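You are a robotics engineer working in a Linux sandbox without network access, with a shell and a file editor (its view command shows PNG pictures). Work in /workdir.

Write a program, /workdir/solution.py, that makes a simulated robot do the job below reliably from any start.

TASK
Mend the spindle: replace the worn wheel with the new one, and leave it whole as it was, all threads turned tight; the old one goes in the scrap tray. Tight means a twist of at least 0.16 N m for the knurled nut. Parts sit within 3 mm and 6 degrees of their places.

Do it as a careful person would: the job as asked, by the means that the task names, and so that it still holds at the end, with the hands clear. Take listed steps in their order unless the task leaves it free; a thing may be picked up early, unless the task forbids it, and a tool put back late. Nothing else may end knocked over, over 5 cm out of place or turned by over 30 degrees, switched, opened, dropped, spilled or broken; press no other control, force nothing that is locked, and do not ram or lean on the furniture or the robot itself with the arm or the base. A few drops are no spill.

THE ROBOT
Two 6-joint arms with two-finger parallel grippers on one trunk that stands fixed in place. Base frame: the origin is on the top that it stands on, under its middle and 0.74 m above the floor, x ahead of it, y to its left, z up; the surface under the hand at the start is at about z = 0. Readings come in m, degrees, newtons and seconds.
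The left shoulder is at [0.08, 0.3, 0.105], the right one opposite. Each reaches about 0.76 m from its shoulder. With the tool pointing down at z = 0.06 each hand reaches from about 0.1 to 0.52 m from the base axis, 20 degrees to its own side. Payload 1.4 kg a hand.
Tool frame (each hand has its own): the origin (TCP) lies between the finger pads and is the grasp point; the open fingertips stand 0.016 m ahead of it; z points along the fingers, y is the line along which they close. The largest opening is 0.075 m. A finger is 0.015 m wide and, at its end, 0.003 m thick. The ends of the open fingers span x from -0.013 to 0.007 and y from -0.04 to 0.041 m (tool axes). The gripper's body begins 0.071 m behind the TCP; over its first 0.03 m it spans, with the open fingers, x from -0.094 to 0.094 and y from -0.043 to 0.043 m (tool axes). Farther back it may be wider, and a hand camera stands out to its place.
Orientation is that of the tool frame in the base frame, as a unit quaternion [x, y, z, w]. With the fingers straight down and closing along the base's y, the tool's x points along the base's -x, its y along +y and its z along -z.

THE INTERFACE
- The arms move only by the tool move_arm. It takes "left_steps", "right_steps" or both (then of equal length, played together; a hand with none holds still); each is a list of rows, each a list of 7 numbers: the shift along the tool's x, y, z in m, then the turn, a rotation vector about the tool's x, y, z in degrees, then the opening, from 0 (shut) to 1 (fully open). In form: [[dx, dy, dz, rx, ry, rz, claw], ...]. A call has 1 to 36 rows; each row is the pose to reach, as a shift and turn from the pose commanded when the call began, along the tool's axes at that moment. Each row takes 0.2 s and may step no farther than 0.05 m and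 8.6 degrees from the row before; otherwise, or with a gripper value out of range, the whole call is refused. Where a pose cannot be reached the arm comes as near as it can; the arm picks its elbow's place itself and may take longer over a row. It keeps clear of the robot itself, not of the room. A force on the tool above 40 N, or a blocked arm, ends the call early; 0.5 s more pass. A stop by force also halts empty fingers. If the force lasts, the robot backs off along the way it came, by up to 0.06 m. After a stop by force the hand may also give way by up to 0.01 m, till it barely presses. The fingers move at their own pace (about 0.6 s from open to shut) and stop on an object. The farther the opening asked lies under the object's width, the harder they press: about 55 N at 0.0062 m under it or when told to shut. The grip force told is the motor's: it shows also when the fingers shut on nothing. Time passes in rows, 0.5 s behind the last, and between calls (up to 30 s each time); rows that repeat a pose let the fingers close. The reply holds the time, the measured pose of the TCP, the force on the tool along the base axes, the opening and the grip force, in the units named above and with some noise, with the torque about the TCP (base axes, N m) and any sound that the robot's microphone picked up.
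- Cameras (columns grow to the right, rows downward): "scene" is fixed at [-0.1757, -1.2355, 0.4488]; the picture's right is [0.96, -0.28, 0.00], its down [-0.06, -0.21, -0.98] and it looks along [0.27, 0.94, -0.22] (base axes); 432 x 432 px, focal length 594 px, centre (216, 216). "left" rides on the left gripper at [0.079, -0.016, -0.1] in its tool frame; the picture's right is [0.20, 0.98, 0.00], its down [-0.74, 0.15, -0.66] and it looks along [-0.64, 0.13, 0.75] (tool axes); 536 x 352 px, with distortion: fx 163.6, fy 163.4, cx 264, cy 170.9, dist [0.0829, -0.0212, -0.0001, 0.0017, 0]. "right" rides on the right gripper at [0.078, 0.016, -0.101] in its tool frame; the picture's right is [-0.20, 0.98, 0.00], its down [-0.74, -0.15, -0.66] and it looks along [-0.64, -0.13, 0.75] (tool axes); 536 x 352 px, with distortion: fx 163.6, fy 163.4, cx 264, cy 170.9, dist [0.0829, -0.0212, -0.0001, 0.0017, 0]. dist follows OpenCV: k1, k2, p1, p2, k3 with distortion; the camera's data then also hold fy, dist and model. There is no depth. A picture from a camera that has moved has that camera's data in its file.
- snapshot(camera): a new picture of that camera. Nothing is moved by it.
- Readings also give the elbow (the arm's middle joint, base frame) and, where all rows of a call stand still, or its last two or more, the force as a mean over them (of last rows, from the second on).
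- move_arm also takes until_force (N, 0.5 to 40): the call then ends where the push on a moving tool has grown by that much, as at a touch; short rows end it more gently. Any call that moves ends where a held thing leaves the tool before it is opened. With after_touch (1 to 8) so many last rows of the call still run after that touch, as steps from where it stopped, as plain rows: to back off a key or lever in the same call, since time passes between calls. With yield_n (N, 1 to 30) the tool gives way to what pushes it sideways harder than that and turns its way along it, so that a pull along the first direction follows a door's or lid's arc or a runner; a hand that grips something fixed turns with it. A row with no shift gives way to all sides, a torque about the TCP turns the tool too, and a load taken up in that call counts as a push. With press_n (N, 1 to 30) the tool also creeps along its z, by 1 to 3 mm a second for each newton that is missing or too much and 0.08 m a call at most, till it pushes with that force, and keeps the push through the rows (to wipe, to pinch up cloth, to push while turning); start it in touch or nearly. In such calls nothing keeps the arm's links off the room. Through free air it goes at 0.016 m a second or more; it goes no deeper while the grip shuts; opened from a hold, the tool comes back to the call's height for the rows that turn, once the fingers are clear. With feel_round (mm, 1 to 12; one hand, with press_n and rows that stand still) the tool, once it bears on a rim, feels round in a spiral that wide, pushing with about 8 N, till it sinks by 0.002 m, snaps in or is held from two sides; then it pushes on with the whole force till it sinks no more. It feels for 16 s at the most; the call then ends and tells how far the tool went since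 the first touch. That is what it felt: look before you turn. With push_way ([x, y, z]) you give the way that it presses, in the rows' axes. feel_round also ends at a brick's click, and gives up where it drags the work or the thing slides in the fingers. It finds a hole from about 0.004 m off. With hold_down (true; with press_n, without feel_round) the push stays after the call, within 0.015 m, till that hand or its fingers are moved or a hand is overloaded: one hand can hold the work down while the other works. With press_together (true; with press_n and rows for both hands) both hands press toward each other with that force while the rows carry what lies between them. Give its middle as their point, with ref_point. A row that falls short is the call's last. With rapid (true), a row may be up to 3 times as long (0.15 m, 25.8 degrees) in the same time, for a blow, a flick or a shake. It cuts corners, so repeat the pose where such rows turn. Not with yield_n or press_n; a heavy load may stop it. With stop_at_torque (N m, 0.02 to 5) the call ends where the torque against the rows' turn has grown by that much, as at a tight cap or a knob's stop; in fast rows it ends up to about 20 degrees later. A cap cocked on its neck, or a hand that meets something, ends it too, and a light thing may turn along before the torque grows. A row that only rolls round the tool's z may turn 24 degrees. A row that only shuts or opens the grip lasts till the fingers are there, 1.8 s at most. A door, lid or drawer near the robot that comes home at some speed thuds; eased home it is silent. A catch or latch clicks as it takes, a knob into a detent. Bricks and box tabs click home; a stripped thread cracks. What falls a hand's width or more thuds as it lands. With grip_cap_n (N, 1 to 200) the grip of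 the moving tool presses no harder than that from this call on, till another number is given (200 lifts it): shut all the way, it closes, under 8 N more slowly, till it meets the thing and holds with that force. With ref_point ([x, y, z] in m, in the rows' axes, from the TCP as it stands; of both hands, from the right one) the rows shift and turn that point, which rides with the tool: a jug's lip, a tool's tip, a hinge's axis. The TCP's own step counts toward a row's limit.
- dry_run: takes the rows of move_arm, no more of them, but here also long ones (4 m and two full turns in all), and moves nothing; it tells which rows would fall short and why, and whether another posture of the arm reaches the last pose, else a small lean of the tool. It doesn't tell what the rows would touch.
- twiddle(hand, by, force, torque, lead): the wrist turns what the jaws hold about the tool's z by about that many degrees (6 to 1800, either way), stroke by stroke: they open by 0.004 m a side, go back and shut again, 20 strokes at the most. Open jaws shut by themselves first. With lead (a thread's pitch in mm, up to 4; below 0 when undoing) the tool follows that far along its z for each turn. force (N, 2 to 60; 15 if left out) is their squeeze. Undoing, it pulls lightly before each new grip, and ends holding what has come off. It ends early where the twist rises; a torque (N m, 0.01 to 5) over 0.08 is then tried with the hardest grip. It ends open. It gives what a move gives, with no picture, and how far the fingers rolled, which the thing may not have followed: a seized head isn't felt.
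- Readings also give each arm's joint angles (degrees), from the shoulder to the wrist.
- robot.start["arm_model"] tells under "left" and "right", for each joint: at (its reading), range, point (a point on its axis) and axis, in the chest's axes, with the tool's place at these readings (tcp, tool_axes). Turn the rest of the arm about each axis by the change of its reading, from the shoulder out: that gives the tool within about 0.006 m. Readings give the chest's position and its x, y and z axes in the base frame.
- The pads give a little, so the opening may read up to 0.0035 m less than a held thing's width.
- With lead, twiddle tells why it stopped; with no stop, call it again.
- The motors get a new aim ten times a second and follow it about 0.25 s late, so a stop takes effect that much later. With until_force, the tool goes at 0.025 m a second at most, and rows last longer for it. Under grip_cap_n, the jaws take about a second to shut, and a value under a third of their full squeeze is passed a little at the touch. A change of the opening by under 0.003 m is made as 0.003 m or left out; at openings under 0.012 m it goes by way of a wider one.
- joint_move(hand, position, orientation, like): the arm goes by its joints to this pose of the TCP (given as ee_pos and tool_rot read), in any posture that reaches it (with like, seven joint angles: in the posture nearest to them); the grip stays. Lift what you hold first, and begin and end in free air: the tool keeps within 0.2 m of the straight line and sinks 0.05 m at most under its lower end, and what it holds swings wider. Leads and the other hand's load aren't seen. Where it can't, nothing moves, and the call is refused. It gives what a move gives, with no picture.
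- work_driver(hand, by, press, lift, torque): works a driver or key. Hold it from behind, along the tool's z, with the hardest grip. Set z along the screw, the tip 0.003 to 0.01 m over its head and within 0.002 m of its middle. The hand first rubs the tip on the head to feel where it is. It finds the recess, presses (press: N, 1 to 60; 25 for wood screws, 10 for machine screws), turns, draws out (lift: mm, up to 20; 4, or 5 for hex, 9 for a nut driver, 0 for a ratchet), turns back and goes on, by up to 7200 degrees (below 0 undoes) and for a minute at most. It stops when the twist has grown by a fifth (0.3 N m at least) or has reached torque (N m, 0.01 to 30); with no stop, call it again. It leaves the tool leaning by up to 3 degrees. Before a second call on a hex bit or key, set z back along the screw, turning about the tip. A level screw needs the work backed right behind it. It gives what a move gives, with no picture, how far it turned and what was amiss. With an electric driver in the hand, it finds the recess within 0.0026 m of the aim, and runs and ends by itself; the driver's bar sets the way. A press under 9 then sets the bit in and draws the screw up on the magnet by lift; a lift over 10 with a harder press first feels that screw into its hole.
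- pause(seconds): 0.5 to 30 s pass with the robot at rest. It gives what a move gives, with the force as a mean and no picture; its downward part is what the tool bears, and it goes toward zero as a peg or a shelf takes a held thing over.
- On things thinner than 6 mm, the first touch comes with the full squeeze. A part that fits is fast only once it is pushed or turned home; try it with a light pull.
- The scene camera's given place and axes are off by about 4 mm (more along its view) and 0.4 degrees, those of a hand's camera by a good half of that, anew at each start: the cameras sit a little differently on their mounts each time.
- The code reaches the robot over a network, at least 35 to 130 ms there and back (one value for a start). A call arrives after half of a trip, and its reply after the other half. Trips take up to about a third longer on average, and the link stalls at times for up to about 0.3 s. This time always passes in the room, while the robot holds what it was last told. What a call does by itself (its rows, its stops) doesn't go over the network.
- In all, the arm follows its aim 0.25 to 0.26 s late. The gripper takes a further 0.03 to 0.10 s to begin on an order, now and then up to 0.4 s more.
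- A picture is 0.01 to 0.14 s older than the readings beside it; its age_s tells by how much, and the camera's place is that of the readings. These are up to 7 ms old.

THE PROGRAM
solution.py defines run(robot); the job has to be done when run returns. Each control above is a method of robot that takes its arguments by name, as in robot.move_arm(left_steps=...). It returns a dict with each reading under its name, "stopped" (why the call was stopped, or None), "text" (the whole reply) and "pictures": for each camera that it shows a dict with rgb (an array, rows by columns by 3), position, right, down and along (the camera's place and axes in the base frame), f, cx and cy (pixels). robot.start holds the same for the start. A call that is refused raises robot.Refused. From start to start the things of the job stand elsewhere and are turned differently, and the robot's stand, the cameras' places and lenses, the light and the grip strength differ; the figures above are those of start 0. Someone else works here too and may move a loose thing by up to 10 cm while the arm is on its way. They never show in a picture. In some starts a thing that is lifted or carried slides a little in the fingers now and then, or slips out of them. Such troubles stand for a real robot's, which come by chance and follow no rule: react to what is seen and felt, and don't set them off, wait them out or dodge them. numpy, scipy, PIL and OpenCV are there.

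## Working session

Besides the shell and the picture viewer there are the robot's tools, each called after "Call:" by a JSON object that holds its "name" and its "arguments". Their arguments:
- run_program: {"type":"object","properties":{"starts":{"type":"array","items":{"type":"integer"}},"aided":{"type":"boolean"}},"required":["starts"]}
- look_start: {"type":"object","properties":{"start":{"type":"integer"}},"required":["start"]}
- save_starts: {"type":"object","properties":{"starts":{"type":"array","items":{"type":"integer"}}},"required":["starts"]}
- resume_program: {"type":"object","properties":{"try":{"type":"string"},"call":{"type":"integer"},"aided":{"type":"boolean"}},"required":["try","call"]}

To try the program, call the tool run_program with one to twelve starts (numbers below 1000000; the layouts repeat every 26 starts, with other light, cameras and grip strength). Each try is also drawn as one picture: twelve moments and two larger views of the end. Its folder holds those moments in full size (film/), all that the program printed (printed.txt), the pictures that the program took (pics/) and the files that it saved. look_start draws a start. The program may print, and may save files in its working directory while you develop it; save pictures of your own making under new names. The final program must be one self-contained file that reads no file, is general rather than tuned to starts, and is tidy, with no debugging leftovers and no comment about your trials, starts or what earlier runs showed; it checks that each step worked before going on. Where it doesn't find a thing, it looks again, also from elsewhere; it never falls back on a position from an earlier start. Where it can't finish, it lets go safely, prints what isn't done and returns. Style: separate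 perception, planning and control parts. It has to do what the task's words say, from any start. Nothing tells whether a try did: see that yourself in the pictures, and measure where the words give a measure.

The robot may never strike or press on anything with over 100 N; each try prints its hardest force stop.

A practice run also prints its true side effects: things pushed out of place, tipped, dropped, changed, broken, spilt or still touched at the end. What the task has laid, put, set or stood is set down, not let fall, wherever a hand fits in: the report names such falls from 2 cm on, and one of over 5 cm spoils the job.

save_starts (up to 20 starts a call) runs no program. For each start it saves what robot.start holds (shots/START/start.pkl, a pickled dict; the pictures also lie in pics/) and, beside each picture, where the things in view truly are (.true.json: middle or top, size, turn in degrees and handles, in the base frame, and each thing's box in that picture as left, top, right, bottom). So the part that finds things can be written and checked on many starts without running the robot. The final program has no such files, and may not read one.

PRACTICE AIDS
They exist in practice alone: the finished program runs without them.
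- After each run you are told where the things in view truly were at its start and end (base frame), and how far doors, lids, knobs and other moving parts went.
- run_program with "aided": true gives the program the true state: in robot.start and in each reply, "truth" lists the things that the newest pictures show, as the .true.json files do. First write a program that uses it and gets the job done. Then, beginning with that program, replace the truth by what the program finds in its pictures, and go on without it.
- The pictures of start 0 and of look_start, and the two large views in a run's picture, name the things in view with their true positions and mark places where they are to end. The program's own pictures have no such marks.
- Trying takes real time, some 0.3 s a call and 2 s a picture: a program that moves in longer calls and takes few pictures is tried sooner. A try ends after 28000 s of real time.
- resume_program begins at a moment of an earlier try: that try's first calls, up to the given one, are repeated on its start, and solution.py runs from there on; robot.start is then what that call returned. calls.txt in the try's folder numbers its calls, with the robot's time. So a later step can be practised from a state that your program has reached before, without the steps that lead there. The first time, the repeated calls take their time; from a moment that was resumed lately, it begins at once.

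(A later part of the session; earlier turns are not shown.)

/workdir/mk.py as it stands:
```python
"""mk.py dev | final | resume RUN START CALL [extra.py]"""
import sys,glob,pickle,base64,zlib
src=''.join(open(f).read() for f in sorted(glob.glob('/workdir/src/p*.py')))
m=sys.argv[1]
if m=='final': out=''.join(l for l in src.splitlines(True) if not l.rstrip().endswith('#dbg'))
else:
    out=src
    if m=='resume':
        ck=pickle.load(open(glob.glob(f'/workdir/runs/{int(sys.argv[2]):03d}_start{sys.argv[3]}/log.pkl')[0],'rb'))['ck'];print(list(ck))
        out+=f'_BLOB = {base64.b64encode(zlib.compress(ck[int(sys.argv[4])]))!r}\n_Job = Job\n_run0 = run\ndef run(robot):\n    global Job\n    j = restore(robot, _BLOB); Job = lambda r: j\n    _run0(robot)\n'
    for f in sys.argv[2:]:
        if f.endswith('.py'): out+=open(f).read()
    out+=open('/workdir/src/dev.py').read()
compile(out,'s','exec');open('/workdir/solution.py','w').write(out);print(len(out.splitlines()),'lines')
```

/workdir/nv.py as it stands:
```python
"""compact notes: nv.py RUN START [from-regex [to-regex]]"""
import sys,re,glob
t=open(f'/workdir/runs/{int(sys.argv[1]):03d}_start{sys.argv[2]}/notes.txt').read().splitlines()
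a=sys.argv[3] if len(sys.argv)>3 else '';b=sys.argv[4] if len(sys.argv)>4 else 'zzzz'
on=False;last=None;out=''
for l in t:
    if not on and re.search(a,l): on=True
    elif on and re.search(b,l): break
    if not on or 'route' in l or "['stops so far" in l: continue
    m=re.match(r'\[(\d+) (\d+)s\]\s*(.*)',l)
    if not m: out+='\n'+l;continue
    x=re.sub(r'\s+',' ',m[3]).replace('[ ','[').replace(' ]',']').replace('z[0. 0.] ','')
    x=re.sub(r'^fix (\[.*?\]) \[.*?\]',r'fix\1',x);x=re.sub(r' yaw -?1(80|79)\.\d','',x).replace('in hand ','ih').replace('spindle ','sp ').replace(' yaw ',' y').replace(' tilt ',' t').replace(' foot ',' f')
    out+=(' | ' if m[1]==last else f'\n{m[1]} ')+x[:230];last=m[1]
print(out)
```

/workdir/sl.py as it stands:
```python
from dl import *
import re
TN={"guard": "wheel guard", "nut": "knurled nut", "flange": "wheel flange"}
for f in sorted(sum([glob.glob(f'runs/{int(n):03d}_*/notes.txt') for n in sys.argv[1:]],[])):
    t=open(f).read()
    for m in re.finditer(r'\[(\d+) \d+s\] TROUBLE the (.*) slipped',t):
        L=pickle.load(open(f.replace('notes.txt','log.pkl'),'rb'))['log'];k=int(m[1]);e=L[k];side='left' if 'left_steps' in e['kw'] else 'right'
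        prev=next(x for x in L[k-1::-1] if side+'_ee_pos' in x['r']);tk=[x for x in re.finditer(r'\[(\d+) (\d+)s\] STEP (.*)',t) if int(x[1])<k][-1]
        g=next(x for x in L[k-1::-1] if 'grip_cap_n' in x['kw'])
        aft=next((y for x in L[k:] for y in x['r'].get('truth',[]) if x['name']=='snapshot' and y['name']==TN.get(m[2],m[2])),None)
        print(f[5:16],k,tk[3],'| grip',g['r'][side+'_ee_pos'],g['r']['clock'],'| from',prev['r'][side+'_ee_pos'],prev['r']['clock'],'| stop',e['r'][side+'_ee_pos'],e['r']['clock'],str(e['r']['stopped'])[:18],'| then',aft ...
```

Call:
{"name": "resume_program", "arguments": {"try": "023_start60", "call": 405, "aided": true}}

```text
start 60: the program ran to its end; ended at 839 s after 55 calls; force stops 0; side effects: none; picture: runs/026_start60/film.png
truly, at the start (base frame, m): new wheel middle [0.246, -0.272, 0.016], turned 173.0 degrees; wheel flange middle [0.2, -0.07, 0.113], turned -90.0 degrees; wheel guard middle [0.2, -0.07, 0.117], turned -90.0 degrees; worn wheel middle [0.2, -0.07, 0.09], turned -90.0 degrees; scrap top [0.186, 0.22, 0.004], turned -100.0 degrees; scrap tray middle [0.186, 0.22, 0.015], turned -100.0 degrees; leaflet middle [0.462, -0.077, 0.133], turned -91.0 degrees; guide pillar middle [0.099, -0.595, 0.053], turned -90.0 degrees; die spring middle [0.245, -0.665, 0.015], turned -90.0 degrees; guide pillar middle [0.051, -0.595, 0.053], turned -90.0 degrees; punch middle [0.099, -0.64, 0.034], turned -90.0 degrees; punch middle [0.051, -0.64, 0.034], turned -90.0 degrees
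truly, at the end (base frame, m): new wheel middle [0.2, -0.07, 0.09], turned -115.0 degrees; wheel flange middle [0.2, -0.07, 0.113], turned -91.0 degrees; wheel guard middle [0.2, -0.07, 0.117], turned -90.0 degrees; worn wheel middle [0.188, 0.22, 0.02], turned -20.0 degrees; scrap top [0.186, 0.22, 0.004], turned -100.0 degrees; guide pillar middle [0.099, -0.595, 0.053], turned -90.0 degrees; guide pillar middle [0.051, -0.595, 0.053], turned -90.0 degrees; punch middle [0.099, -0.64, 0.034], turned -90.0 degrees; die bush middle [0.18, -0.65, 0.011], turned -90.0 degrees; scrap tray middle [0.186, 0.22, 0.015], turned -100.0 degrees; die spring middle [0.245, -0.665, 0.015], turned -90.0 degrees; punch middle [0.051, -0.64, 0.034], turned -90.0 degrees; white tool block middle [0.075, -0.67, 0.013], turned -90.0 degrees
Trouble: the guard did not go on the spindle.
The new wheel is on, the nut is tight, the guard is back and the worn wheel lies in the scrap tray.
```

```bash
cd /workdir && python3 nv.py 26 60 | cut -c1-250 | head -50
```

```text
0 STEP guard spindle
2 find guard [('[318. -358. 17.8] z[5.5 55.6] y-90.2', 0.9, 126, ''), ('[318. -358. 17.8] z[5.5 55.6] y-90.2', 0.9, 126, '')] T[0.331, -0.3] f-0.019 y175 t76
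4 look at guard [320.4 -355. 19.9] z[4.8 55.5] y-93.6 [(0.73, 161)] T[0.331, -0.3] f-0.019 y175 t76
7 look at guard [319.5 -355.3 20.] z[4.7 55.5] y-91.2 [(0.89, 159)] T[0.331, -0.3] f-0.019 y175 t76
11 ih[(0.93, 152)] | took right 0.0249 [84.8 -1.1 59.1] z[-49.3 0.6] y-34.2 T[0.329, -0.301] f0.048 y174 t77
13 ih[(0.81, 137)] | park [280. -470. 0.] z[-0. -0.] y-130.0 0
19 down -0.008 [279.5 -470.1 -1.9] z[0.1 0.2] y-130.0 [-2.0, -0.9, 4.8]
23 look at guard [278.6 -468.6 -1.6] y-130.3 [(0.94, 153)] T[0.288, -0.466] f0.0 y139 t0 | TROUBLE the guard did not go on the spindle | STEP guard spindle
25 look at guard [279.6 -471.3 -0.1] y-129.9 [(0.88, 209)] T[0.288, -0.466] f0.0 y139 t0
29 look at guard [279.6 -471.4 -0.4] y-130.2 [(0.84, 216)] T[0.288, -0.466] f0.0 y139 t0
33 ih[(0.87, 210)] | took right 0.0249 [38.2 -0.9 96.4] z[-23.6 0.5] y-108.3 T[0.285, -0.465] f0.035 y139 t1
35 ih[(0.78, 184)] | sp 0.91 105 | fix[-0.5 0. -0.5] load [-2.8 -1.7 152.7] z[0.7 0.5] y0.3 held [38.4 -0.2 96.3] z[-23.8 0.2] y-108.8 T[0.198, -0.072] f0.153 y-91 t1
37 ih[(0.75, 176)] | sp 0.85 133 | fix[-0.8 0.4 0.6] load [-2.7 -2. 94.8] z[0.4 0.9] y-0.8 held [38.1 -0.5 96.5] z[-23.6 0.5] y-108.4 T[0.198, -0.072] f0.094 y-91 t1
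39 ih[(0.76, 180)] | sp 0.92 145 | fix[0.1 -0.7 0.2] load [-0. -1.6 92.6] z[0.5 0.5] y0.3 held [38.2 -0.4 96.4] z[-23.7 0.3] y-108.5 T[0.201, -0.071] f0.092 y-90 t1
41 ih[(0.75, 176)] | sp 0.89 142 | fix[1.3 -0.5 -0.1] load [0.5 -1.7 89.2] z[0.5 0.6] y-0.4 held [38.2 -0.4 96.4] z[-23.7 0.4] y-108.4 T[0.201, -0.071] f0.088 y-91 t1
43 ih[(0.76, 180)] | sp 0.9 142 | fix[-0.1 -0.3 -0.] load [-0.2 -1.1 88.3] z[0.6 0.4] y0.0 held [38.2 -0.3 96.4] z[-23.7 0.3] y-108.6 T[0.201, -0.07] f0.087 y-91 t1
45 ih[(0.75, 178)] | sp 0.92 145 | fix[0. 0.3 -0.3] load [-0.6 -0.4 87.2] z[0.5 0.5] y-0.1 held [38.2 -0.4 96.4] z[-23.7 0.4] y-108.4 T[0.2, -0.07] f0.086 y-90 t1
48 in 0.0705 [-0.2 0.3 69.7] z[0.4 0.5] y-0.0 [0.1, 0.1, -0.6]
49 in 0.0607 [0.8 -0.1 63.7] z[-0. 0.1] y-0.3 [0.2, -0.2, 1.4]
50 ih[(0.78, 182)] | sp 0.94 148 | fix[-0.3 0.4 0.1] load [0.1 0.3 63.7] z[0.2 0.2] y0.3 held [38.2 -0.2 96.5] z[-23.7 0.3] y-108.6 T[0.2, -0.07] f0.064 y-90 t0
54 sp 0.95 116 | fix[0.8 -0.1 0.2] | on sp guard 0.79 197 [0.2 0.2 63.5] z[0.3 -0.] y0.3 T[0.2, -0.07] f0.064 y-90 t0
55 real 99
```

```bash
cd /workdir && python3 nv.py 23 68 "STEP new wheel" "took" | cut -c1-260 | head -14;  python3 nv.py 23 68 "STEP flange spindle" "took" | cut -c1-260 | head -14
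```

```text
197 STEP new wheel spindle
200 look at new wheel [162.3 -248. 2.1] y-0.0 [(1.0, 188)] T[0.151, -0.248] f0.0 y80 t0
204 look at new wheel [168.2 -246.2 1.8] y-0.0 [(1.0, 162)] T[0.151, -0.248] f0.0 y80 t0
208 look at new wheel [163.5 -247.9 2.1] y-0.0 [(1.0, 172)] T[0.151, -0.248] f0.0 y80 t0
209 EXTRA ["right hand out of reach, approached as far as the arm can: row 3 (row 3: the arm would meet the robot's body; short by 0.01 m and 0.0 degrees)"] | STOP right None 0.0225 0.6 | TROUBLE the fingers did not get round the new wheel
210 STEP new wheel spindle
214 look at new wheel [168.2 -245.9 1.9] y-0.0 [(1.0, 161)] T[0.151, -0.248] f0.0 y80 t0
216 look at new wheel [171.2 -245.4 2.2] y-0.0 [(0.96, 131)] T[0.151, -0.248] f0.0 y80 t0
220 ih[(0.95, 94)]

247 STEP flange spindle
250 look at flange [218.1 -160.6 1.2] y40.4 [(0.87, 99), (0.56, 29)] T[0.205, -0.162] f0.0 y-120 t0
251 EXTRA ["right hand out of reach, approached as far as the arm can: row 4 (row 4: the arm would meet the robot's body; short by 0.011 m and 0.0 degrees)"] | STOP right None 0.0092 0.8 | TROUBLE the fingers did not get round the flange
252 STEP flange spindle
254 look at flange [218.4 -160.9 1.2] y40.4 [(0.86, 98), (0.4, 52)] T[0.205, -0.162] f0.0 y-120 t0
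256 look at flange [218.6 -160.8 0.9] y40.4 [(0.88, 93), (0.58, 23)] T[0.205, -0.162] f0.0 y-120 t0
262 ih[(0.86, 83)]
```

```bash
cd /workdir && python3 mk.py dev
```

```text
2108 lines
```

Call:
{"name": "run_program", "arguments": {"starts": [56,63,64,65,66,67,69,70,71,72,73,74], "aided": true}}

```text
start 56: the program ran to its end; ended at 773 s after 421 calls; force stops 0; side effects: none; picture: runs/027_start56/film.png
truly, at the start (base frame, m): new wheel middle [0.258, -0.197, 0.016], turned 102.0 degrees; wheel guard middle [0.2, -0.07, 0.117], turned -90.0 degrees; worn wheel middle [0.2, -0.07, 0.09], turned -90.0 degrees; scrap top [0.123, 0.105, 0.004], turned -83.0 degrees; leaflet middle [0.494, -0.047, 0.133], turned -99.0 degrees; scrap tray middle [0.123, 0.105, 0.015], turned -83.0 degrees; die spring middle [0.245, -0.665, 0.015], turned -90.0 degrees; die bush middle [0.18, -0.65, 0.011], turned -90.0 degrees; guide pillar middle [0.051, -0.595, 0.053], turned -90.0 degrees
truly, at the end (base frame, m): new wheel middle [0.2, -0.07, 0.09], turned 72.0 degrees; wheel flange middle [0.2, -0.07, 0.113], turned -93.0 degrees; wheel guard middle [0.2, -0.07, 0.117], turned -90.0 degrees; worn wheel middle [0.124, 0.108, 0.02], turned -61.0 degrees; guide pillar middle [0.099, -0.595, 0.053], turned -90.0 degrees; guide pillar middle [0.051, -0.595, 0.053], turned -90.0 degrees; die bush middle [0.18, -0.65, 0.011], turned -90.0 degrees; punch middle [0.051, -0.64, 0.034], turned -90.0 degrees; die spring middle [0.245, -0.665, 0.015], turned -90.0 degrees; white tool block middle [0.075, -0.67, 0.013], turned -90.0 degrees; scrap tray middle [0.123, 0.105, 0.015], turned -83.0 degrees
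The new wheel is on, the nut is tight, the guard is back and the worn wheel lies in the scrap tray.

start 63: the program ran to its end; ended at 789 s after 435 calls; force stops 0; side effects: none; picture: runs/027_start63/film.png
truly, at the start (base frame, m): new wheel middle [0.304, -0.131, 0.016], turned -67.0 degrees; wheel flange middle [0.2, -0.07, 0.113], turned -90.0 degrees; wheel guard middle [0.2, -0.07, 0.117], turned -90.0 degrees; worn wheel middle [0.2, -0.07, 0.09], turned -90.0 degrees; leaflet middle [0.459, -0.188, 0.133], turned -89.0 degrees; scrap tray middle [0.235, 0.181, 0.015], turned -56.0 degrees; guide pillar middle [0.099, -0.595, 0.053], turned -90.0 degrees; die spring middle [0.245, -0.665, 0.015], turned -90.0 degrees; guide pillar middle [0.051, -0.595, 0.053], turned -90.0 degrees; punch middle [0.099, -0.64, 0.034], turned -90.0 degrees; tumbler lid middle [0.22, 0.665, 0.011], turned -90.0 degrees
truly, at the end (base frame, m): new wheel middle [0.2, -0.07, 0.09], turned -17.0 degrees; wheel flange middle [0.2, -0.07, 0.113], turned -90.0 degrees; wheel guard middle [0.2, -0.07, 0.117], turned -90.0 degrees; worn wheel middle [0.233, 0.183, 0.02], turned -77.0 degrees; scrap top [0.235, 0.181, 0.004], turned -56.0 degrees; guide pillar middle [0.099, -0.595, 0.053], turned -90.0 degrees; guide pillar middle [0.051, -0.595, 0.053], turned -90.0 degrees; die bush middle [0.18, -0.65, 0.011], turned -90.0 degrees; punch middle [0.051, -0.64, 0.034], turned -90.0 degrees; die spring middle [0.245, -0.665, 0.015], turned -90.0 degrees; scrap tray middle [0.235, 0.181, 0.015], turned -56.0 degrees; white tool block middle [0.075, -0.67, 0.013], turned -90.0 degrees; leaflet middle [0.46, -0.188, 0.133], turned -89.0 degrees
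Trouble: the guard slipped out of the fingers.
Trouble: the guard does not lie as it did.
The new wheel is on, the nut is tight, the guard is back and the worn wheel lies in the scrap tray.

start 64: the program ran to its end; ended at 745 s after 404 calls; force stops 0; side effects: none; picture: runs/027_start64/film.png
truly, at the start (base frame, m): new wheel middle [0.173, -0.482, 0.016], turned 146.0 degrees; wheel flange middle [0.2, -0.17, 0.113], turned -90.0 degrees; wheel guard middle [0.2, -0.17, 0.117], turned -90.0 degrees; worn wheel middle [0.2, -0.17, 0.09], turned -90.0 degrees; scrap top [0.149, 0.059, 0.004], turned -86.0 degrees; leaflet middle [0.427, -0.105, 0.133], turned -88.0 degrees; lid knob middle [0.15, 0.42, 0.01], turned -90.0 degrees; tumbler lid middle [0.22, 0.565, 0.011], turned -90.0 degrees; scrap tray middle [0.149, 0.059, 0.015], turned -86.0 degrees; bowl nut middle [0.035, 0.42, 0.014], turned -90.0 degrees; thick washer middle [0.035, 0.485, 0.017], turned -90.0 degrees; coil spring middle [0.035, 0.53, 0.027], turned -90.0 degrees; spring board middle [0.035, 0.525, 0.01], turned -90.0 degrees
truly, at the end (base frame, m): new wheel middle [0.2, -0.17, 0.09], turned -105.0 degrees; wheel flange middle [0.2, -0.17, 0.113], turned -90.0 degrees; wheel guard middle [0.2, -0.17, 0.117], turned -90.0 degrees; worn wheel middle [0.15, 0.063, 0.02], turned -50.0 degrees; scrap top [0.149, 0.059, 0.004], turned -86.0 degrees; lid knob middle [0.15, 0.42, 0.01], turned -90.0 degrees; tumbler lid middle [0.22, 0.565, 0.011], turned -90.0 degrees; bowl nut middle [0.035, 0.42, 0.014], turned -90.0 degrees; thick washer middle [0.035, 0.485, 0.017], turned -90.0 degrees; coil spring middle [0.035, 0.53, 0.027], turned -90.0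 degrees; spring board middle [0.035, 0.525, 0.01], turned -90.0 degrees; guide pillar middle [0.099, -0.695, 0.053], turned -90.0 degrees; guide pillar middle [0.051, -0.695, 0.053], turned -90.0 degrees; die bush middle [0.18, -0.75, 0.011], turned -90.0 degrees; punch middle [0.051, -0.74, 0.034], turned -90.0 degrees; die spring middle [0.245, -0.765, 0.015], turned -90.0 degrees
The new wheel is on, the nut is tight, the guard is back and the worn wheel lies in the scrap tray.

start 65: the program ran to its end; ended at 737 s after 438 calls; force stops 0; side effects: none; picture: runs/027_start65/film.png
truly, at the start (base frame, m): new wheel middle [0.249, -0.339, 0.016], turned -159.0 degrees; wheel flange middle [0.2, -0.17, 0.113], turned -90.0 degrees; wheel guard middle [0.2, -0.17, 0.117], turned -90.0 degrees; worn wheel middle [0.2, -0.17, 0.09], turned -90.0 degrees; scrap top [0.176, 0.129, 0.004], turned -78.0 degrees; leaflet middle [0.484, -0.078, 0.133], turned -88.0 degrees; scrap tray middle [0.176, 0.129, 0.015], turned -78.0 degrees; tumbler lid middle [0.22, 0.565, 0.011], turned -90.0 degrees; bowl nut middle [0.035, 0.42, 0.014], turned -90.0 degrees; thick washer middle [0.035, 0.485, 0.017], turned -90.0 degrees; coil spring middle [0.035, 0.53, 0.027], turned -90.0 degrees; spring board middle [0.035, 0.525, 0.01], turned -90.0 degrees
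truly, at the end (base frame, m): new wheel middle [0.2, -0.17, 0.09], turned -94.0 degrees; wheel flange middle [0.2, -0.17, 0.113], turned -90.0 degrees; wheel guard middle [0.2, -0.17, 0.117], turned -90.0 degrees; worn wheel middle [0.176, 0.134, 0.02], turned -70.0 degrees; scrap top [0.176, 0.129, 0.004], turned -78.0 degrees; tumbler lid middle [0.22, 0.565, 0.011], turned -90.0 degrees; bowl nut middle [0.035, 0.42, 0.014], turned -90.0 degrees; thick washer middle [0.035, 0.485, 0.017], turned -90.0 degrees; coil spring middle [0.035, 0.53, 0.027], turned -90.0 degrees; spring board middle [0.035, 0.525, 0.01], turned -90.0 degrees; guide pillar middle [0.099, -0.695, 0.053], turned -90.0 degrees; guide pillar middle [0.051, -0.695, 0.053], turned -90.0 degrees; punch middle [0.099, -0.74, 0.034], turned -90.0 degrees; die bush middle [0.18, -0.75, 0.011], turned -90.0 degrees; punch middle [0.051, -0.74, 0.034], turned -90.0 degrees; scrap tray middle [0.176, 0.129, 0.015], turned -78.0 degrees
Trouble: the new wheel slipped out of the fingers.
The new wheel is on, the nut is tight, the guard is back and the worn wheel lies in the scrap tray.

start 66: the program ran to its end; ended at 761 s after 417 calls; force stops 0; side effects: none; picture: runs/027_start66/film.png
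truly, at the start (base frame, m): new wheel middle [0.225, -0.373, 0.016], turned -88.0 degrees; wheel flange middle [0.2, -0.17, 0.113], turned -90.0 degrees; wheel guard middle [0.2, -0.17, 0.117], turned -90.0 degrees; worn wheel middle [0.2, -0.17, 0.09], turned -90.0 degrees; scrap top [0.163, 0.1, 0.004], turned -96.0 degrees; leaflet middle [0.429, -0.143, 0.133], turned -91.0 degrees; scrap tray middle [0.163, 0.1, 0.015], turned -96.0 degrees; tumbler lid middle [0.22, 0.565, 0.011], turned -90.0 degrees
truly, at the end (base frame, m): new wheel middle [0.2, -0.17, 0.09], turned 2.0 degrees; wheel flange middle [0.2, -0.17, 0.113], turned -90.0 degrees; wheel guard middle [0.2, -0.17, 0.117], turned -90.0 degrees; worn wheel middle [0.165, 0.102, 0.02], turned -70.0 degrees; guide pillar middle [0.099, -0.695, 0.053], turned -90.0 degrees; guide pillar middle [0.051, -0.695, 0.053], turned -90.0 degrees; die bush middle [0.18, -0.75, 0.011], turned -90.0 degrees; punch middle [0.051, -0.74, 0.034], turned -90.0 degrees; die spring middle [0.245, -0.765, 0.015], turned -90.0 degrees; white tool block middle [0.075, -0.77, 0.013], turned -90.0 degrees; leaflet middle [0.429, -0.143, 0.133], turned -91.0 degrees; scrap tray middle [0.163, 0.1, 0.015], turned -96.0 degrees
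The new wheel is on, the nut is tight, the guard is back and the worn wheel lies in the scrap tray.

start 67: the program ran to its end; ended at 768 s after 444 calls; force stops 0; side effects: none; picture: runs/027_start67/film.png
truly, at the start (base frame, m): new wheel middle [0.21, -0.377, 0.016], turned 157.0 degrees; wheel flange middle [0.2, -0.17, 0.113], turned -90.0 degrees; wheel guard middle [0.2, -0.17, 0.117], turned -90.0 degrees; worn wheel middle [0.2, -0.17, 0.09], turned -90.0 degrees; scrap top [0.2, 0.055, 0.004], turned -72.0 degrees; leaflet middle [0.429, -0.094, 0.133], turned -86.0 degrees; scrap tray middle [0.2, 0.055, 0.015], turned -72.0 degrees; tumbler lid middle [0.22, 0.565, 0.011], turned -90.0 degrees
truly, at the end (base frame, m): new wheel middle [0.2, -0.17, 0.09], turned 174.0 degrees; wheel flange middle [0.2, -0.17, 0.113], turned -97.0 degrees; wheel guard middle [0.2, -0.17, 0.117], turned -90.0 degrees; worn wheel middle [0.205, 0.06, 0.02], turned -59.0 degrees; scrap top [0.2, 0.055, 0.004], turned -72.0 degrees; guide pillar middle [0.099, -0.695, 0.053], turned -90.0 degrees; guide pillar middle [0.051, -0.695, 0.053], turned -90.0 degrees; punch middle [0.099, -0.74, 0.034], turned -90.0 degrees; die bush middle [0.18, -0.75, 0.011], turned -90.0 degrees; punch middle [0.051, -0.74, 0.034], turned -90.0 degrees; die spring middle [0.245, -0.765, 0.015], turned -90.0 degrees; white tool block middle [0.075, -0.77, 0.013], turned -90.0 degrees; leaflet middle [0.429, -0.094, 0.133], turned -86.0 degrees; scrap tray middle [0.2, 0.055, 0.015], turned -72.0 degrees
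Trouble: the guard slipped out of the fingers.
Trouble: the flange slipped out of the fingers.
Trouble: the new wheel slipped out of the fingers.
The new wheel is on, the nut is tight, the guard is back and the worn wheel lies in the scrap tray.

start 69: the program ran to its end; ended at 953 s after 506 calls; force stops 0; side effects: none; picture: runs/027_start69/film.png
truly, at the start (base frame, m): new wheel middle [0.247, -0.2, 0.016], turned -75.0 degrees; wheel guard middle [0.2, -0.07, 0.117], turned -90.0 degrees; worn wheel middle [0.2, -0.07, 0.09], turned -90.0 degrees; scrap tray middle [0.244, 0.244, 0.015], turned -104.0 degrees; leaflet middle [0.451, -0.052, 0.133], turned -89.0 degrees; guide pillar middle [0.099, -0.595, 0.053], turned -90.0 degrees; die spring middle [0.245, -0.665, 0.015], turned -90.0 degrees; guide pillar middle [0.051, -0.595, 0.053], turned -90.0 degrees
truly, at the end (base frame, m): new wheel middle [0.2, -0.07, 0.09], turned -95.0 degrees; wheel guard middle [0.2, -0.07, 0.117], turned -90.0 degrees; worn wheel middle [0.243, 0.245, 0.02], turned 32.0 degrees; scrap top [0.245, 0.244, 0.004], turned -104.0 degrees; guide pillar middle [0.099, -0.595, 0.053], turned -90.0 degrees; guide pillar middle [0.051, -0.595, 0.053], turned -90.0 degrees; scrap tray middle [0.245, 0.244, 0.015], turned -104.0 degrees; punch middle [0.099, -0.64, 0.034], turned -90.0 degrees; die bush middle [0.18, -0.65, 0.011], turned -90.0 degrees; punch middle [0.051, -0.64, 0.034], turned -90.0 degrees; tumbler lid middle [0.22, 0.665, 0.011], turned -90.0 degrees; die spring middle [0.245, -0.665, 0.015], turned -90.0 degrees; white tool block middle [0.075, -0.67, 0.013], turned -90.0 degrees
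Trouble: the worn wheel slipped out of the fingers.
Trouble: the fingers did not get round the worn wheel.
Trouble: the fingers did not get round the worn wheel.
Trouble: the fingers did not get round the worn wheel.
The new wheel is on, the nut is tight, the guard is back and the worn wheel lies in the scrap tray.

start 70: the program ran to its end; ended at 730 s after 410 calls; force stops 0; side effects: none; picture: runs/027_start70/film.png
truly, at the start (base frame, m): new wheel middle [0.142, -0.17, 0.016], turned -8.0 degrees; wheel flange middle [0.2, 0.03, 0.113], turned -90.0 degrees; wheel guard middle [0.2, 0.03, 0.117], turned -90.0 degrees; knurled nut middle [0.2, 0.03, 0.127], turned -90.0 degrees; worn wheel middle [0.2, 0.03, 0.09], turned -90.0 degrees; scrap top [0.268, 0.26, 0.004], turned -80.0 degrees; scrap tray middle [0.268, 0.26, 0.015], turned -80.0 degrees; leaflet middle [0.395, -0.096, 0.133], turned -89.0 degrees; die spring middle [0.245, -0.565, 0.015], turned -90.0 degrees; die bush middle [0.18, -0.55, 0.011], turned -90.0 degrees; white tool block middle [0.075, -0.57, 0.013], turned -90.0 degrees
truly, at the end (base frame, m): new wheel middle [0.2, 0.03, 0.09], turned 61.0 degrees; wheel flange middle [0.2, 0.03, 0.113], turned -89.0 degrees; wheel guard middle [0.2, 0.03, 0.117], turned -90.0 degrees; worn wheel middle [0.27, 0.262, 0.02], turned -31.0 degrees; scrap top [0.268, 0.26, 0.004], turned -80.0 degrees; guide pillar middle [0.099, -0.495, 0.053], turned -90.0 degrees; punch middle [0.099, -0.54, 0.034], turned -90.0 degrees; guide pillar middle [0.051, -0.495, 0.053], turned -90.0 degrees; die bush middle [0.18, -0.55, 0.011], turned -90.0 degrees; die spring middle [0.245, -0.565, 0.015], turned -90.0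 degrees; punch middle [0.051, -0.54, 0.034], turned -90.0 degrees; white tool block middle [0.075, -0.57, 0.013], turned -90.0 degrees; scrap tray middle [0.268, 0.26, 0.015], turned -80.0 degrees; leaflet middle [0.395, -0.096, 0.133], turned -89.0 degrees
The new wheel is on, the nut is tight, the guard is back and the worn wheel lies in the scrap tray.

start 71: the program ran to its end; ended at 759 s after 418 calls; force stops 0; side effects: none; picture: runs/027_start71/film.png
truly, at the start (base frame, m): new wheel middle [0.094, -0.094, 0.016], turned -157.0 degrees; wheel flange middle [0.2, -0.07, 0.113], turned -90.0 degrees; wheel guard middle [0.2, -0.07, 0.117], turned -90.0 degrees; worn wheel middle [0.2, -0.07, 0.09], turned -90.0 degrees; scrap top [0.231, 0.223, 0.004], turned -71.0 degrees; scrap tray middle [0.231, 0.223, 0.015], turned -71.0 degrees; leaflet middle [0.49, 0.013, 0.133], turned -99.0 degrees; lid knob middle [0.15, 0.52, 0.01], turned -90.0 degrees; tumbler lid middle [0.22, 0.665, 0.011], turned -90.0 degrees; bowl nut middle [0.035, 0.52, 0.014], turned -90.0 degrees
truly, at the end (base frame, m): new wheel middle [0.2, -0.07, 0.09], turned 133.0 degrees; wheel flange middle [0.2, -0.07, 0.113], turned -90.0 degrees; wheel guard middle [0.2, -0.07, 0.117], turned -90.0 degrees; knurled nut middle [0.2, -0.07, 0.127], turned -47.0 degrees; worn wheel middle [0.239, 0.23, 0.02], turned -80.0 degrees; scrap top [0.231, 0.223, 0.004], turned -71.0 degrees; lid knob middle [0.15, 0.52, 0.01], turned -90.0 degrees; guide pillar middle [0.099, -0.595, 0.053], turned -90.0 degrees; guide pillar middle [0.051, -0.595, 0.053], turned -90.0 degrees; bowl nut middle [0.035, 0.52, 0.014], turned -90.0 degrees; punch middle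 [0.099, -0.64, 0.034], turned -90.0 degrees; scrap tray middle [0.231, 0.223, 0.015], turned -71.0 degrees; die bush middle [0.18, -0.65, 0.011], turned -90.0 degrees; thick washer middle [0.035, 0.585, 0.017], turned -90.0 degrees; tumbler lid middle [0.22, 0.665, 0.011], turned -90.0 degrees; die spring middle [0.245, -0.665, 0.015], turned -90.0 degrees
The new wheel is on, the nut is tight, the guard is back and the worn wheel lies in the scrap tray.

start 72: the program ran to its end; ended at 703 s after 412 calls; force stops 0; side effects: none; picture: runs/027_start72/film.png
truly, at the start (base frame, m): new wheel middle [0.212, -0.169, 0.016], turned 125.0 degrees; wheel flange middle [0.2, -0.02, 0.113], turned -90.0 degrees; wheel guard middle [0.2, -0.02, 0.117], turned -90.0 degrees; worn wheel middle [0.2, -0.02, 0.09], turned -90.0 degrees; scrap top [0.194, 0.172, 0.004], turned -112.0 degrees; scrap tray middle [0.194, 0.172, 0.015], turned -112.0 degrees; leaflet middle [0.472, 0.097, 0.133], turned -76.0 degrees; lid knob middle [0.15, 0.57, 0.01], turned -90.0 degrees; die spring middle [0.245, -0.615, 0.015], turned -90.0 degrees; die bush middle [0.18, -0.6, 0.011], turned -90.0 degrees; guide pillar middle [0.099, -0.545, 0.053], turned -90.0 degrees; bowl nut middle [0.035, 0.57, 0.014], turned -90.0 degrees; guide pillar middle [0.051, -0.545, 0.053], turned -90.0 degrees; tumbler lid middle [0.22, 0.715, 0.011], turned -90.0 degrees; thick washer middle [0.035, 0.635, 0.017], turned -90.0 degrees
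truly, at the end (base frame, m): new wheel middle [0.2, -0.02, 0.09], turned 160.0 degrees; wheel flange middle [0.2, -0.02, 0.113], turned -90.0 degrees; wheel guard middle [0.2, -0.02, 0.117], turned -90.0 degrees; worn wheel middle [0.193, 0.176, 0.02], turned -88.0 degrees; scrap top [0.194, 0.172, 0.004], turned -112.0 degrees; guide pillar middle [0.099, -0.545, 0.053], turned -90.0 degrees; guide pillar middle [0.051, -0.545, 0.053], turned -90.0 degrees; lid knob middle [0.15, 0.57, 0.01], turned -90.0 degrees; punch middle [0.099, -0.59, 0.034], turned -90.0 degrees; die bush middle [0.18, -0.6, 0.011], turned -90.0 degrees; die spring middle [0.245, -0.615, 0.015], turned -90.0 degrees; punch middle [0.051, -0.59, 0.034], turned -90.0 degrees; bowl nut middle [0.035, 0.57, 0.014], turned -90.0 degrees; white tool block middle [0.075, -0.62, 0.013], turned -90.0 degrees; thick washer middle [0.035, 0.635, 0.017], turned -90.0 degrees; tumbler lid middle [0.22, 0.715, 0.011], turned -90.0 degrees
Trouble: the nut slipped out of the fingers.
The new wheel is on, the nut is tight, the guard is back and the worn wheel lies in the scrap tray.

start 73: the program ran to its end; ended at 744 s after 423 calls; force stops 0; side effects: none; picture: runs/027_start73/film.png
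truly, at the start (base frame, m): new wheel middle [0.178, -0.221, 0.016], turned 87.0 degrees; wheel flange middle [0.2, -0.07, 0.113], turned -90.0 degrees; wheel guard middle [0.2, -0.07, 0.117], turned -90.0 degrees; knurled nut middle [0.2, -0.07, 0.127], turned -90.0 degrees; worn wheel middle [0.2, -0.07, 0.09], turned -90.0 degrees; scrap top [0.217, 0.181, 0.004], turned -119.0 degrees; leaflet middle [0.46, -0.167, 0.133], turned -74.0 degrees; scrap tray middle [0.217, 0.181, 0.015], turned -119.0 degrees; guide pillar middle [0.099, -0.595, 0.053], turned -90.0 degrees; die spring middle [0.245, -0.665, 0.015], turned -90.0 degrees; die bush middle [0.18, -0.65, 0.011], turned -90.0 degrees; guide pillar middle [0.051, -0.595, 0.053], turned -90.0 degrees; punch middle [0.099, -0.64, 0.034], turned -90.0 degrees; tumbler lid middle [0.22, 0.665, 0.011], turned -90.0 degrees
truly, at the end (base frame, m): new wheel middle [0.2, -0.07, 0.09], turned 157.0 degrees; wheel flange middle [0.2, -0.07, 0.113], turned -80.0 degrees; wheel guard middle [0.2, -0.07, 0.117], turned -90.0 degrees; knurled nut middle [0.2, -0.07, 0.127], turned -48.0 degrees; worn wheel middle [0.216, 0.182, 0.02], turned -77.0 degrees; scrap top [0.217, 0.181, 0.004], turned -119.0 degrees; guide pillar middle [0.099, -0.595, 0.053], turned -90.0 degrees; guide pillar middle [0.051, -0.595, 0.053], turned -90.0 degrees; punch middle [0.099, -0.64, 0.034], turned -90.0 degrees; die bush middle [0.18, -0.65, 0.011], turned -90.0 degrees; die spring middle [0.245, -0.665, 0.015], turned -90.0 degrees; punch middle [0.051, -0.64, 0.034], turned -90.0 degrees; spring board middle [0.035, 0.625, 0.01], turned -90.0 degrees; scrap tray middle [0.217, 0.181, 0.015], turned -119.0 degrees;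 white tool block middle [0.075, -0.67, 0.013], turned -90.0 degrees; leaflet middle [0.46, -0.167, 0.133], turned -74.0 degrees
Trouble: the flange slipped out of the fingers.
The new wheel is on, the nut is tight, the guard is back and the worn wheel lies in the scrap tray.

start 74: the program ran to its end; ended at 755 s after 411 calls; force stops 0; side effects: none; picture: runs/027_start74/film.png
truly, at the start (base frame, m): new wheel middle [0.183, -0.359, 0.016], turned -45.0 degrees; wheel flange middle [0.2, -0.17, 0.113], turned -90.0 degrees; wheel guard middle [0.2, -0.17, 0.117], turned -90.0 degrees; worn wheel middle [0.2, -0.17, 0.09], turned -90.0 degrees; scrap top [0.183, 0.056, 0.004], turned -91.0 degrees; leaflet middle [0.446, -0.204, 0.133], turned -90.0 degrees; scrap tray middle [0.183, 0.056, 0.015], turned -91.0 degrees; tumbler lid middle [0.22, 0.565, 0.011], turned -90.0 degrees
truly, at the end (base frame, m): new wheel middle [0.2, -0.17, 0.09], turned 75.0 degrees; wheel flange middle [0.2, -0.17, 0.113], turned -133.0 degrees; wheel guard middle [0.2, -0.17, 0.117], turned -90.0 degrees; worn wheel middle [0.186, 0.06, 0.02], turned -59.0 degrees; scrap top [0.183, 0.056, 0.004], turned -91.0 degrees; guide pillar middle [0.099, -0.695, 0.053], turned -90.0 degrees; leaflet middle [0.446, -0.204, 0.133], turned -90.0 degrees; guide pillar middle [0.051, -0.695, 0.053], turned -90.0 degrees; punch middle [0.099, -0.74, 0.034], turned -90.0 degrees; die bush middle [0.18, -0.75, 0.011], turned -90.0 degrees; die spring middle [0.245, -0.765, 0.015], turned -90.0 degrees; punch middle [0.051, -0.74, 0.034], turned -90.0 degrees; white tool block middle [0.075, -0.77, 0.013], turned -90.0 degrees; scrap tray middle [0.183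, 0.056, 0.015], turned -91.0 degrees
The new wheel is on, the nut is tight, the guard is back and the worn wheel lies in the scrap tray.
```

```bash
cd /workdir; cp -r src src_027; python3 sl.py 27 | cut -c1-220;  python3 nv.py 27 69 "slipped" "STEP new wheel" | cut -c1-240 | head -40; for d in runs/027_*; do grep tighten $d/notes.txt | sed -E 's/.*tighten ([0-9.]+) ([-0-9.]+) ([-0-9.]+) .*, ([-0-9.]+)\]$/\1:\2:\4/' | tr '\n' ' '; echo; done
```

```text
027_start63 38 guard table | grip [0.2037, -0.0792, 0.1652] 62.9 | from [0.2743, -0.4329, 0.182] 70.5 | stop [0.2742, -0.4328, 0.1821] 71.4 None | then ([0.299, -0.309, 0.032], 76)
027_start65 208 new wheel spindle | grip [0.2445, -0.338, 0.0207] 374.4 | from [0.245, -0.2904, 0.1086] 378.3 | stop [0.245, -0.2904, 0.1086] 379.0 None | then ([0.247, -0.329, 0.016], 0)
027_start67 34 guard table | grip [0.197, -0.1707, 0.1697] 63.8 | from [0.196, -0.1718, 0.2546] 66.9 | stop [0.196, -0.1718, 0.2546] 67.7 None | then ([0.208, -0.174, 0.117], 0)
027_start67 175 flange table | grip [0.1985, -0.1684, 0.1312] 339.4 | from [0.1982, -0.1684, 0.168] 341.0 | stop [0.1983, -0.1685, 0.1679] 341.8 None | then ([0.2, -0.17, 0.113], 0)
027_start67 228 new wheel spindle | grip [0.2082, -0.3796, 0.0265] 407.4 | from [0.2298, -0.3222, 0.1137] 411.2 | stop [0.2297, -0.3224, 0.1136] 411.9 None | then ([0.227, -0.342, 0.016], 0)
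027_start69 186 worn wheel tray | grip [0.1987, -0.434, 0.2279] 353.4 | from [0.1986, -0.434, 0.2279] 359.0 | stop [0.1987, -0.434, 0.2279] 359.8 None | then ([0.228, 0.09, 0.027], 90)
027_start72 264 nut spindle | grip [0.3267, -0.2017, 0.0157] 424.5 | from [0.3253, -0.2015, 0.0483] 426.1 | stop [0.3253, -0.2016, 0.0482] 426.9 None | then ([0.327, -0.201, 0.007], 0)
027_start73 235 flange spindle | grip [0.0866, 0.0852, 0.0301] 404.6 | from [0.1492, 0.0294, 0.1354] 408.7 | stop [0.1489, 0.0295, 0.1352] 409.5 None | then ([0.13, 0.055, 0.007], 0)

186 TROUBLE the worn wheel slipped out of the fingers
187 STEP worn wheel tray
189 find worn wheel [('[239.2 85.7 1.1] y0.0', 0.76, 59, '')] T[0.228, 0.09] f0.0 y-137 t90
191 look at worn wheel [241.2 79.4 8.1] y0.0 [(0.47, 35)] T[0.228, 0.09] f0.0 y-137 t90 | find worn wheel [('[246.4 74.9 3.7] y0.0', 0.66, 46, '')] T[0.228, 0.09] f0.0 y-137 t90
193 look at worn wheel [243.9 77.4 4.7] y0.0 [(0.66, 49)] T[0.228, 0.09] f0.0 y-137 t90 | find worn wheel [('[222.5 99.7 29.8] z[39.5 -41.5] y91.8', 0.93, 134, ''), ('[243.9 77.3 4.7] y0.0', 0.66, 49, '')] T[0.228, 0.09] f0.0 y-137 t90
195 look at worn wheel [236.3 89.7 3.8] y91.8 [(0.41, 45)] T[0.229, 0.091] f-0.002 y43 t90 | find worn wheel [('[223.7 102.4 28.1] z[39.1 -41.9] y-85.1', 0.97, 89, '')] T[0.229, 0.091] f-0.002 y43 t90 | DRAW left [235.2 90. 70.6] y130.0 [-0
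199 STOP left None 0.0311 7.2
200 resync (0.002619160170741771, 0.8088903537431325) 0.0026
202 find worn wheel [('[226.3 104.5 28.2] z[39.1 -41.9] y8.8', 0.97, 93, ''), ('[241.8 88. 2.8] y-0.0', 0.59, 60, '')] T[0.231, 0.093] f-0.005 y43 t90 | TROUBLE the fingers did not get round the worn wheel | STEP worn wheel tray
204 look at worn wheel [240.4 91.4 2.2] y8.8 [(0.42, 45)] T[0.231, 0.093] f-0.005 y43 t90 | find worn wheel [('[226.1 105.9 28.3] z[39.5 -41.5] y-79.5', 0.97, 91, '')] T[0.231, 0.093] f-0.005 y43 t90 | DRAW left [237.7 93.5 70.7] y130.0 [0.
210 find worn wheel [('[225.5 106.3 28.3] z[39.4 -41.5] y-39.3', 0.91, 77, '')] T[0.232, 0.093] f-0.005 y43 t90
212 look at worn wheel [241.5 89.4 1.8] y-39.3 [(0.46, 45)] T[0.232, 0.093] f-0.005 y43 t90 | find worn wheel [('[226.4 105.1 28.2] z[39.3 -41.7] y-126.2', 0.97, 87, '')] T[0.232, 0.093] f-0.005 y43 t90 | DRAW left [238. 92.7 70.7] y130.0 [
218 find worn wheel [('[225.6 106.5 28.3] z[38.5 -42.4] y-32.3', 0.92, 79, '')] T[0.232, 0.093] f-0.005 y43 t90
220 look at worn wheel [240.8 88.7 1.4] y-32.3 [(0.47, 47)] T[0.232, 0.093] f-0.005 y43 t90 | find worn wheel [('[226. 104.4 28.3] z[39.2 -41.8] y-77.4', 0.97, 87, '')] T[0.232, 0.093] f-0.005 y43 t90 | DRAW left [237.6 92. 70.7] y130.0 [0.
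227 find worn wheel [('[225.2 105.2 28.2] z[38.9 -42.1] y-67.2', 0.92, 79, '')] T[0.231, 0.092] f-0.004 y43 t90 | TROUBLE the fingers did not get round the worn wheel | STEP worn wheel tray
229 look at worn wheel [239.7 90.5 2.6] y-67.2 [(0.4, 43)] T[0.231, 0.092] f-0.004 y43 t90 | find worn wheel [('[226.1 104.1 28.1] z[39. -42.] y-31.1', 0.97, 88, '')] T[0.231, 0.092] f-0.004 y43 t90 | DRAW left [237.6 91.6 70.5] y130.0 [0.0
235 find worn wheel [('[226.4 106. 28.1] z[38.8 -42.1] y-38.6', 0.92, 79, '')] T[0.232, 0.092] f-0.005 y43 t90
237 look at worn wheel [241.4 88.6 2.] y-38.6 [(0.42, 44)] T[0.232, 0.092] f-0.005 y43 t90 | find worn wheel [('[226.6 104. 28.1] z[38.9 -42.1] y-94.4', 0.96, 84, '')] T[0.232, 0.092] f-0.005 y43 t90 | DRAW left [238.1 91.5 70.7] y130.0 [0.
243 find worn wheel [('[225.7 105. 28.1] z[39. -41.9] y-69.3', 0.92, 79, '')] T[0.232, 0.092] f-0.004 y43 t90
245 look at worn wheel [239.9 89.6 3.] y-69.3 [(0.37, 40)] T[0.232, 0.092] f-0.004 y43 t90 | find worn wheel [('[226.5 103.4 28.1] z[38.7 -42.2] y-93.8', 0.96, 86, '')] T[0.232, 0.092] f-0.004 y43 t90 | DRAW left [237.9 90.9 70.7] y130.0 [0
252 find worn wheel [('[265.1 62.9 0.9] y0.0', 0.91, 103, '')] T[0.26, 0.061] f0.0 y-37 t0 | TROUBLE the fingers did not get round the worn wheel | STEP worn wheel tray
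254 look at worn wheel [266.3 60.9 2.4] y0.0 [(0.88, 106)] T[0.26, 0.061] f0.0 y-37 t0
257 look at worn wheel [266.7 60.2 1.4] y-0.0 [(0.78, 109)] T[0.26, 0.061] f0.0 y-37 t0
262 ih[(0.86, 86)] | took left 0.0525 [4.4 -0.7 24.3] z[-19.5 0.2] T[0.258, 0.062] f0.034 y-37 t1
264 ih[(0.72, 44), (0.74, 50)] | look at tray [252.4 246.8 2.3] y76.4 [(0.8, 158)] T[0.244, 0.244] f0.0 y-104 t0
269 down -0.005 [250.5 246.6 7.7] z[0.3 -0.] y-0.4 [-1.3, 0.0, 9.2]
273 look at worn wheel [250.7 247.6 6.9] y-0.4 [(0.85, 57)] T[0.243, 0.245] f0.004 y32 t0
1.5:0.3:0.28 3.0:1.0:0.32 4.5:2.4:0.31 6.0:3.6:0.26 7.5:5.4:0.3 9.0:6.8:0.27 10.5:8.0:0.27 12.0:8.6:0.62 
1.5:0.2:0.2 3.0:1.1:0.26 4.5:2.3:0.34 6.0:3.3:0.26 7.5:5.2:0.25 9.0:6.6:0.36 10.5:8.1:0.34 12.0:8.7:0.56 
1.5:0.4:0.19 3.0:1.2:0.24 4.5:2.9:0.2 6.0:4.8:0.09 7.5:6.2:0.16 9.0:7.3:0.23 10.5:8.3:0.27 12.0:10.1:0.27 13.5:11.4:0.31 15.0:13.0:0.28 16.5:14.3:0.28 18.0:15.8:0.25 19.5:16.8:0.45 21.0:17.3:0.49 
1.5:0.0:0.26 3.0:1.2:0.24 4.5:2.8:0.27 6.0:3.9:0.3 7.5:5.5:0.29 9.0:7.2:0.28 10.5:8.6:0.34 12.0:10.1:0.3 13.5:11.0:0.44 15.0:11.1:0.66 
1.5:0.7:0.17 3.0:1.7:0.19 4.5:2.9:0.26 6.0:4.1:0.28 7.5:5.5:0.27 9.0:7.1:0.31 10.5:8.6:0.28 12.0:9.7:0.25 13.5:11.3:0.27 15.0:12.7:0.25 16.5:13.9:0.29 18.0:14.7:0.47 
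1.5:0.3:0.29 3.0:0.8:0.31 4.5:2.6:0.31 6.0:3.9:0.3 7.5:5.7:0.37 9.0:7.1:0.32 10.5:7.9:0.42 12.0:8.3:0.57 
1.5:0.3:0.2 3.0:1.0:0.24 4.5:2.9:0.17 6.0:4.0:0.27 7.5:5.7:0.29 9.0:7.1:0.29 10.5:8.4:0.32 12.0:9.8:0.33 13.5:11.2:0.37 15.0:11.9:0.41 16.5:13.3:0.41 18.0:14.8:0.44 19.5:16.5:0.36 21.0:18.0:0.37 22.5:19.4:0.3 24.0:21.3:0.3 25.5:23.6:0.23 27.0:26.1:0.1 28.5:27.1:0.14 30.0:27.6:0.21 31.5:28.5:0.35 33.0:29.4:0.53 
1.5:0.0:0.31 3.0:1.2:0.26 4.5:2.4:0.25 6.0:4.0:0.24 7.5:5.4:0.28 9.0:6.8:0.34 10.5:8.4:0.3 12.0:9.1:0.43 13.5:9.3:0.69 
1.5:0.2:0.29 3.0:1.1:0.33 4.5:2.6:0.31 6.0:4.0:0.33 7.5:5.6:0.31 9.0:6.5:0.52 
1.5:-0.1:0.31 3.0:1.1:0.29 4.5:2.3:0.34 6.0:2.4:0.5 
1.5:0.3:0.19 3.0:1.2:0.22 4.5:2.7:0.32 6.0:4.0:0.21 7.5:5.8:0.22 9.0:6.7:0.24 10.5:8.3:0.29 12.0:9.8:0.27 13.5:11.2:0.3 15.0:12.6:0.32 16.5:12.8:0.49 
1.5:0.7:0.14 3.0:1.5:0.27 4.5:2.5:0.34 6.0:3.9:0.23 7.5:5.5:0.28 9.0:6.2:0.31 10.5:7.2:0.45 12.0:8.0:0.55 
```

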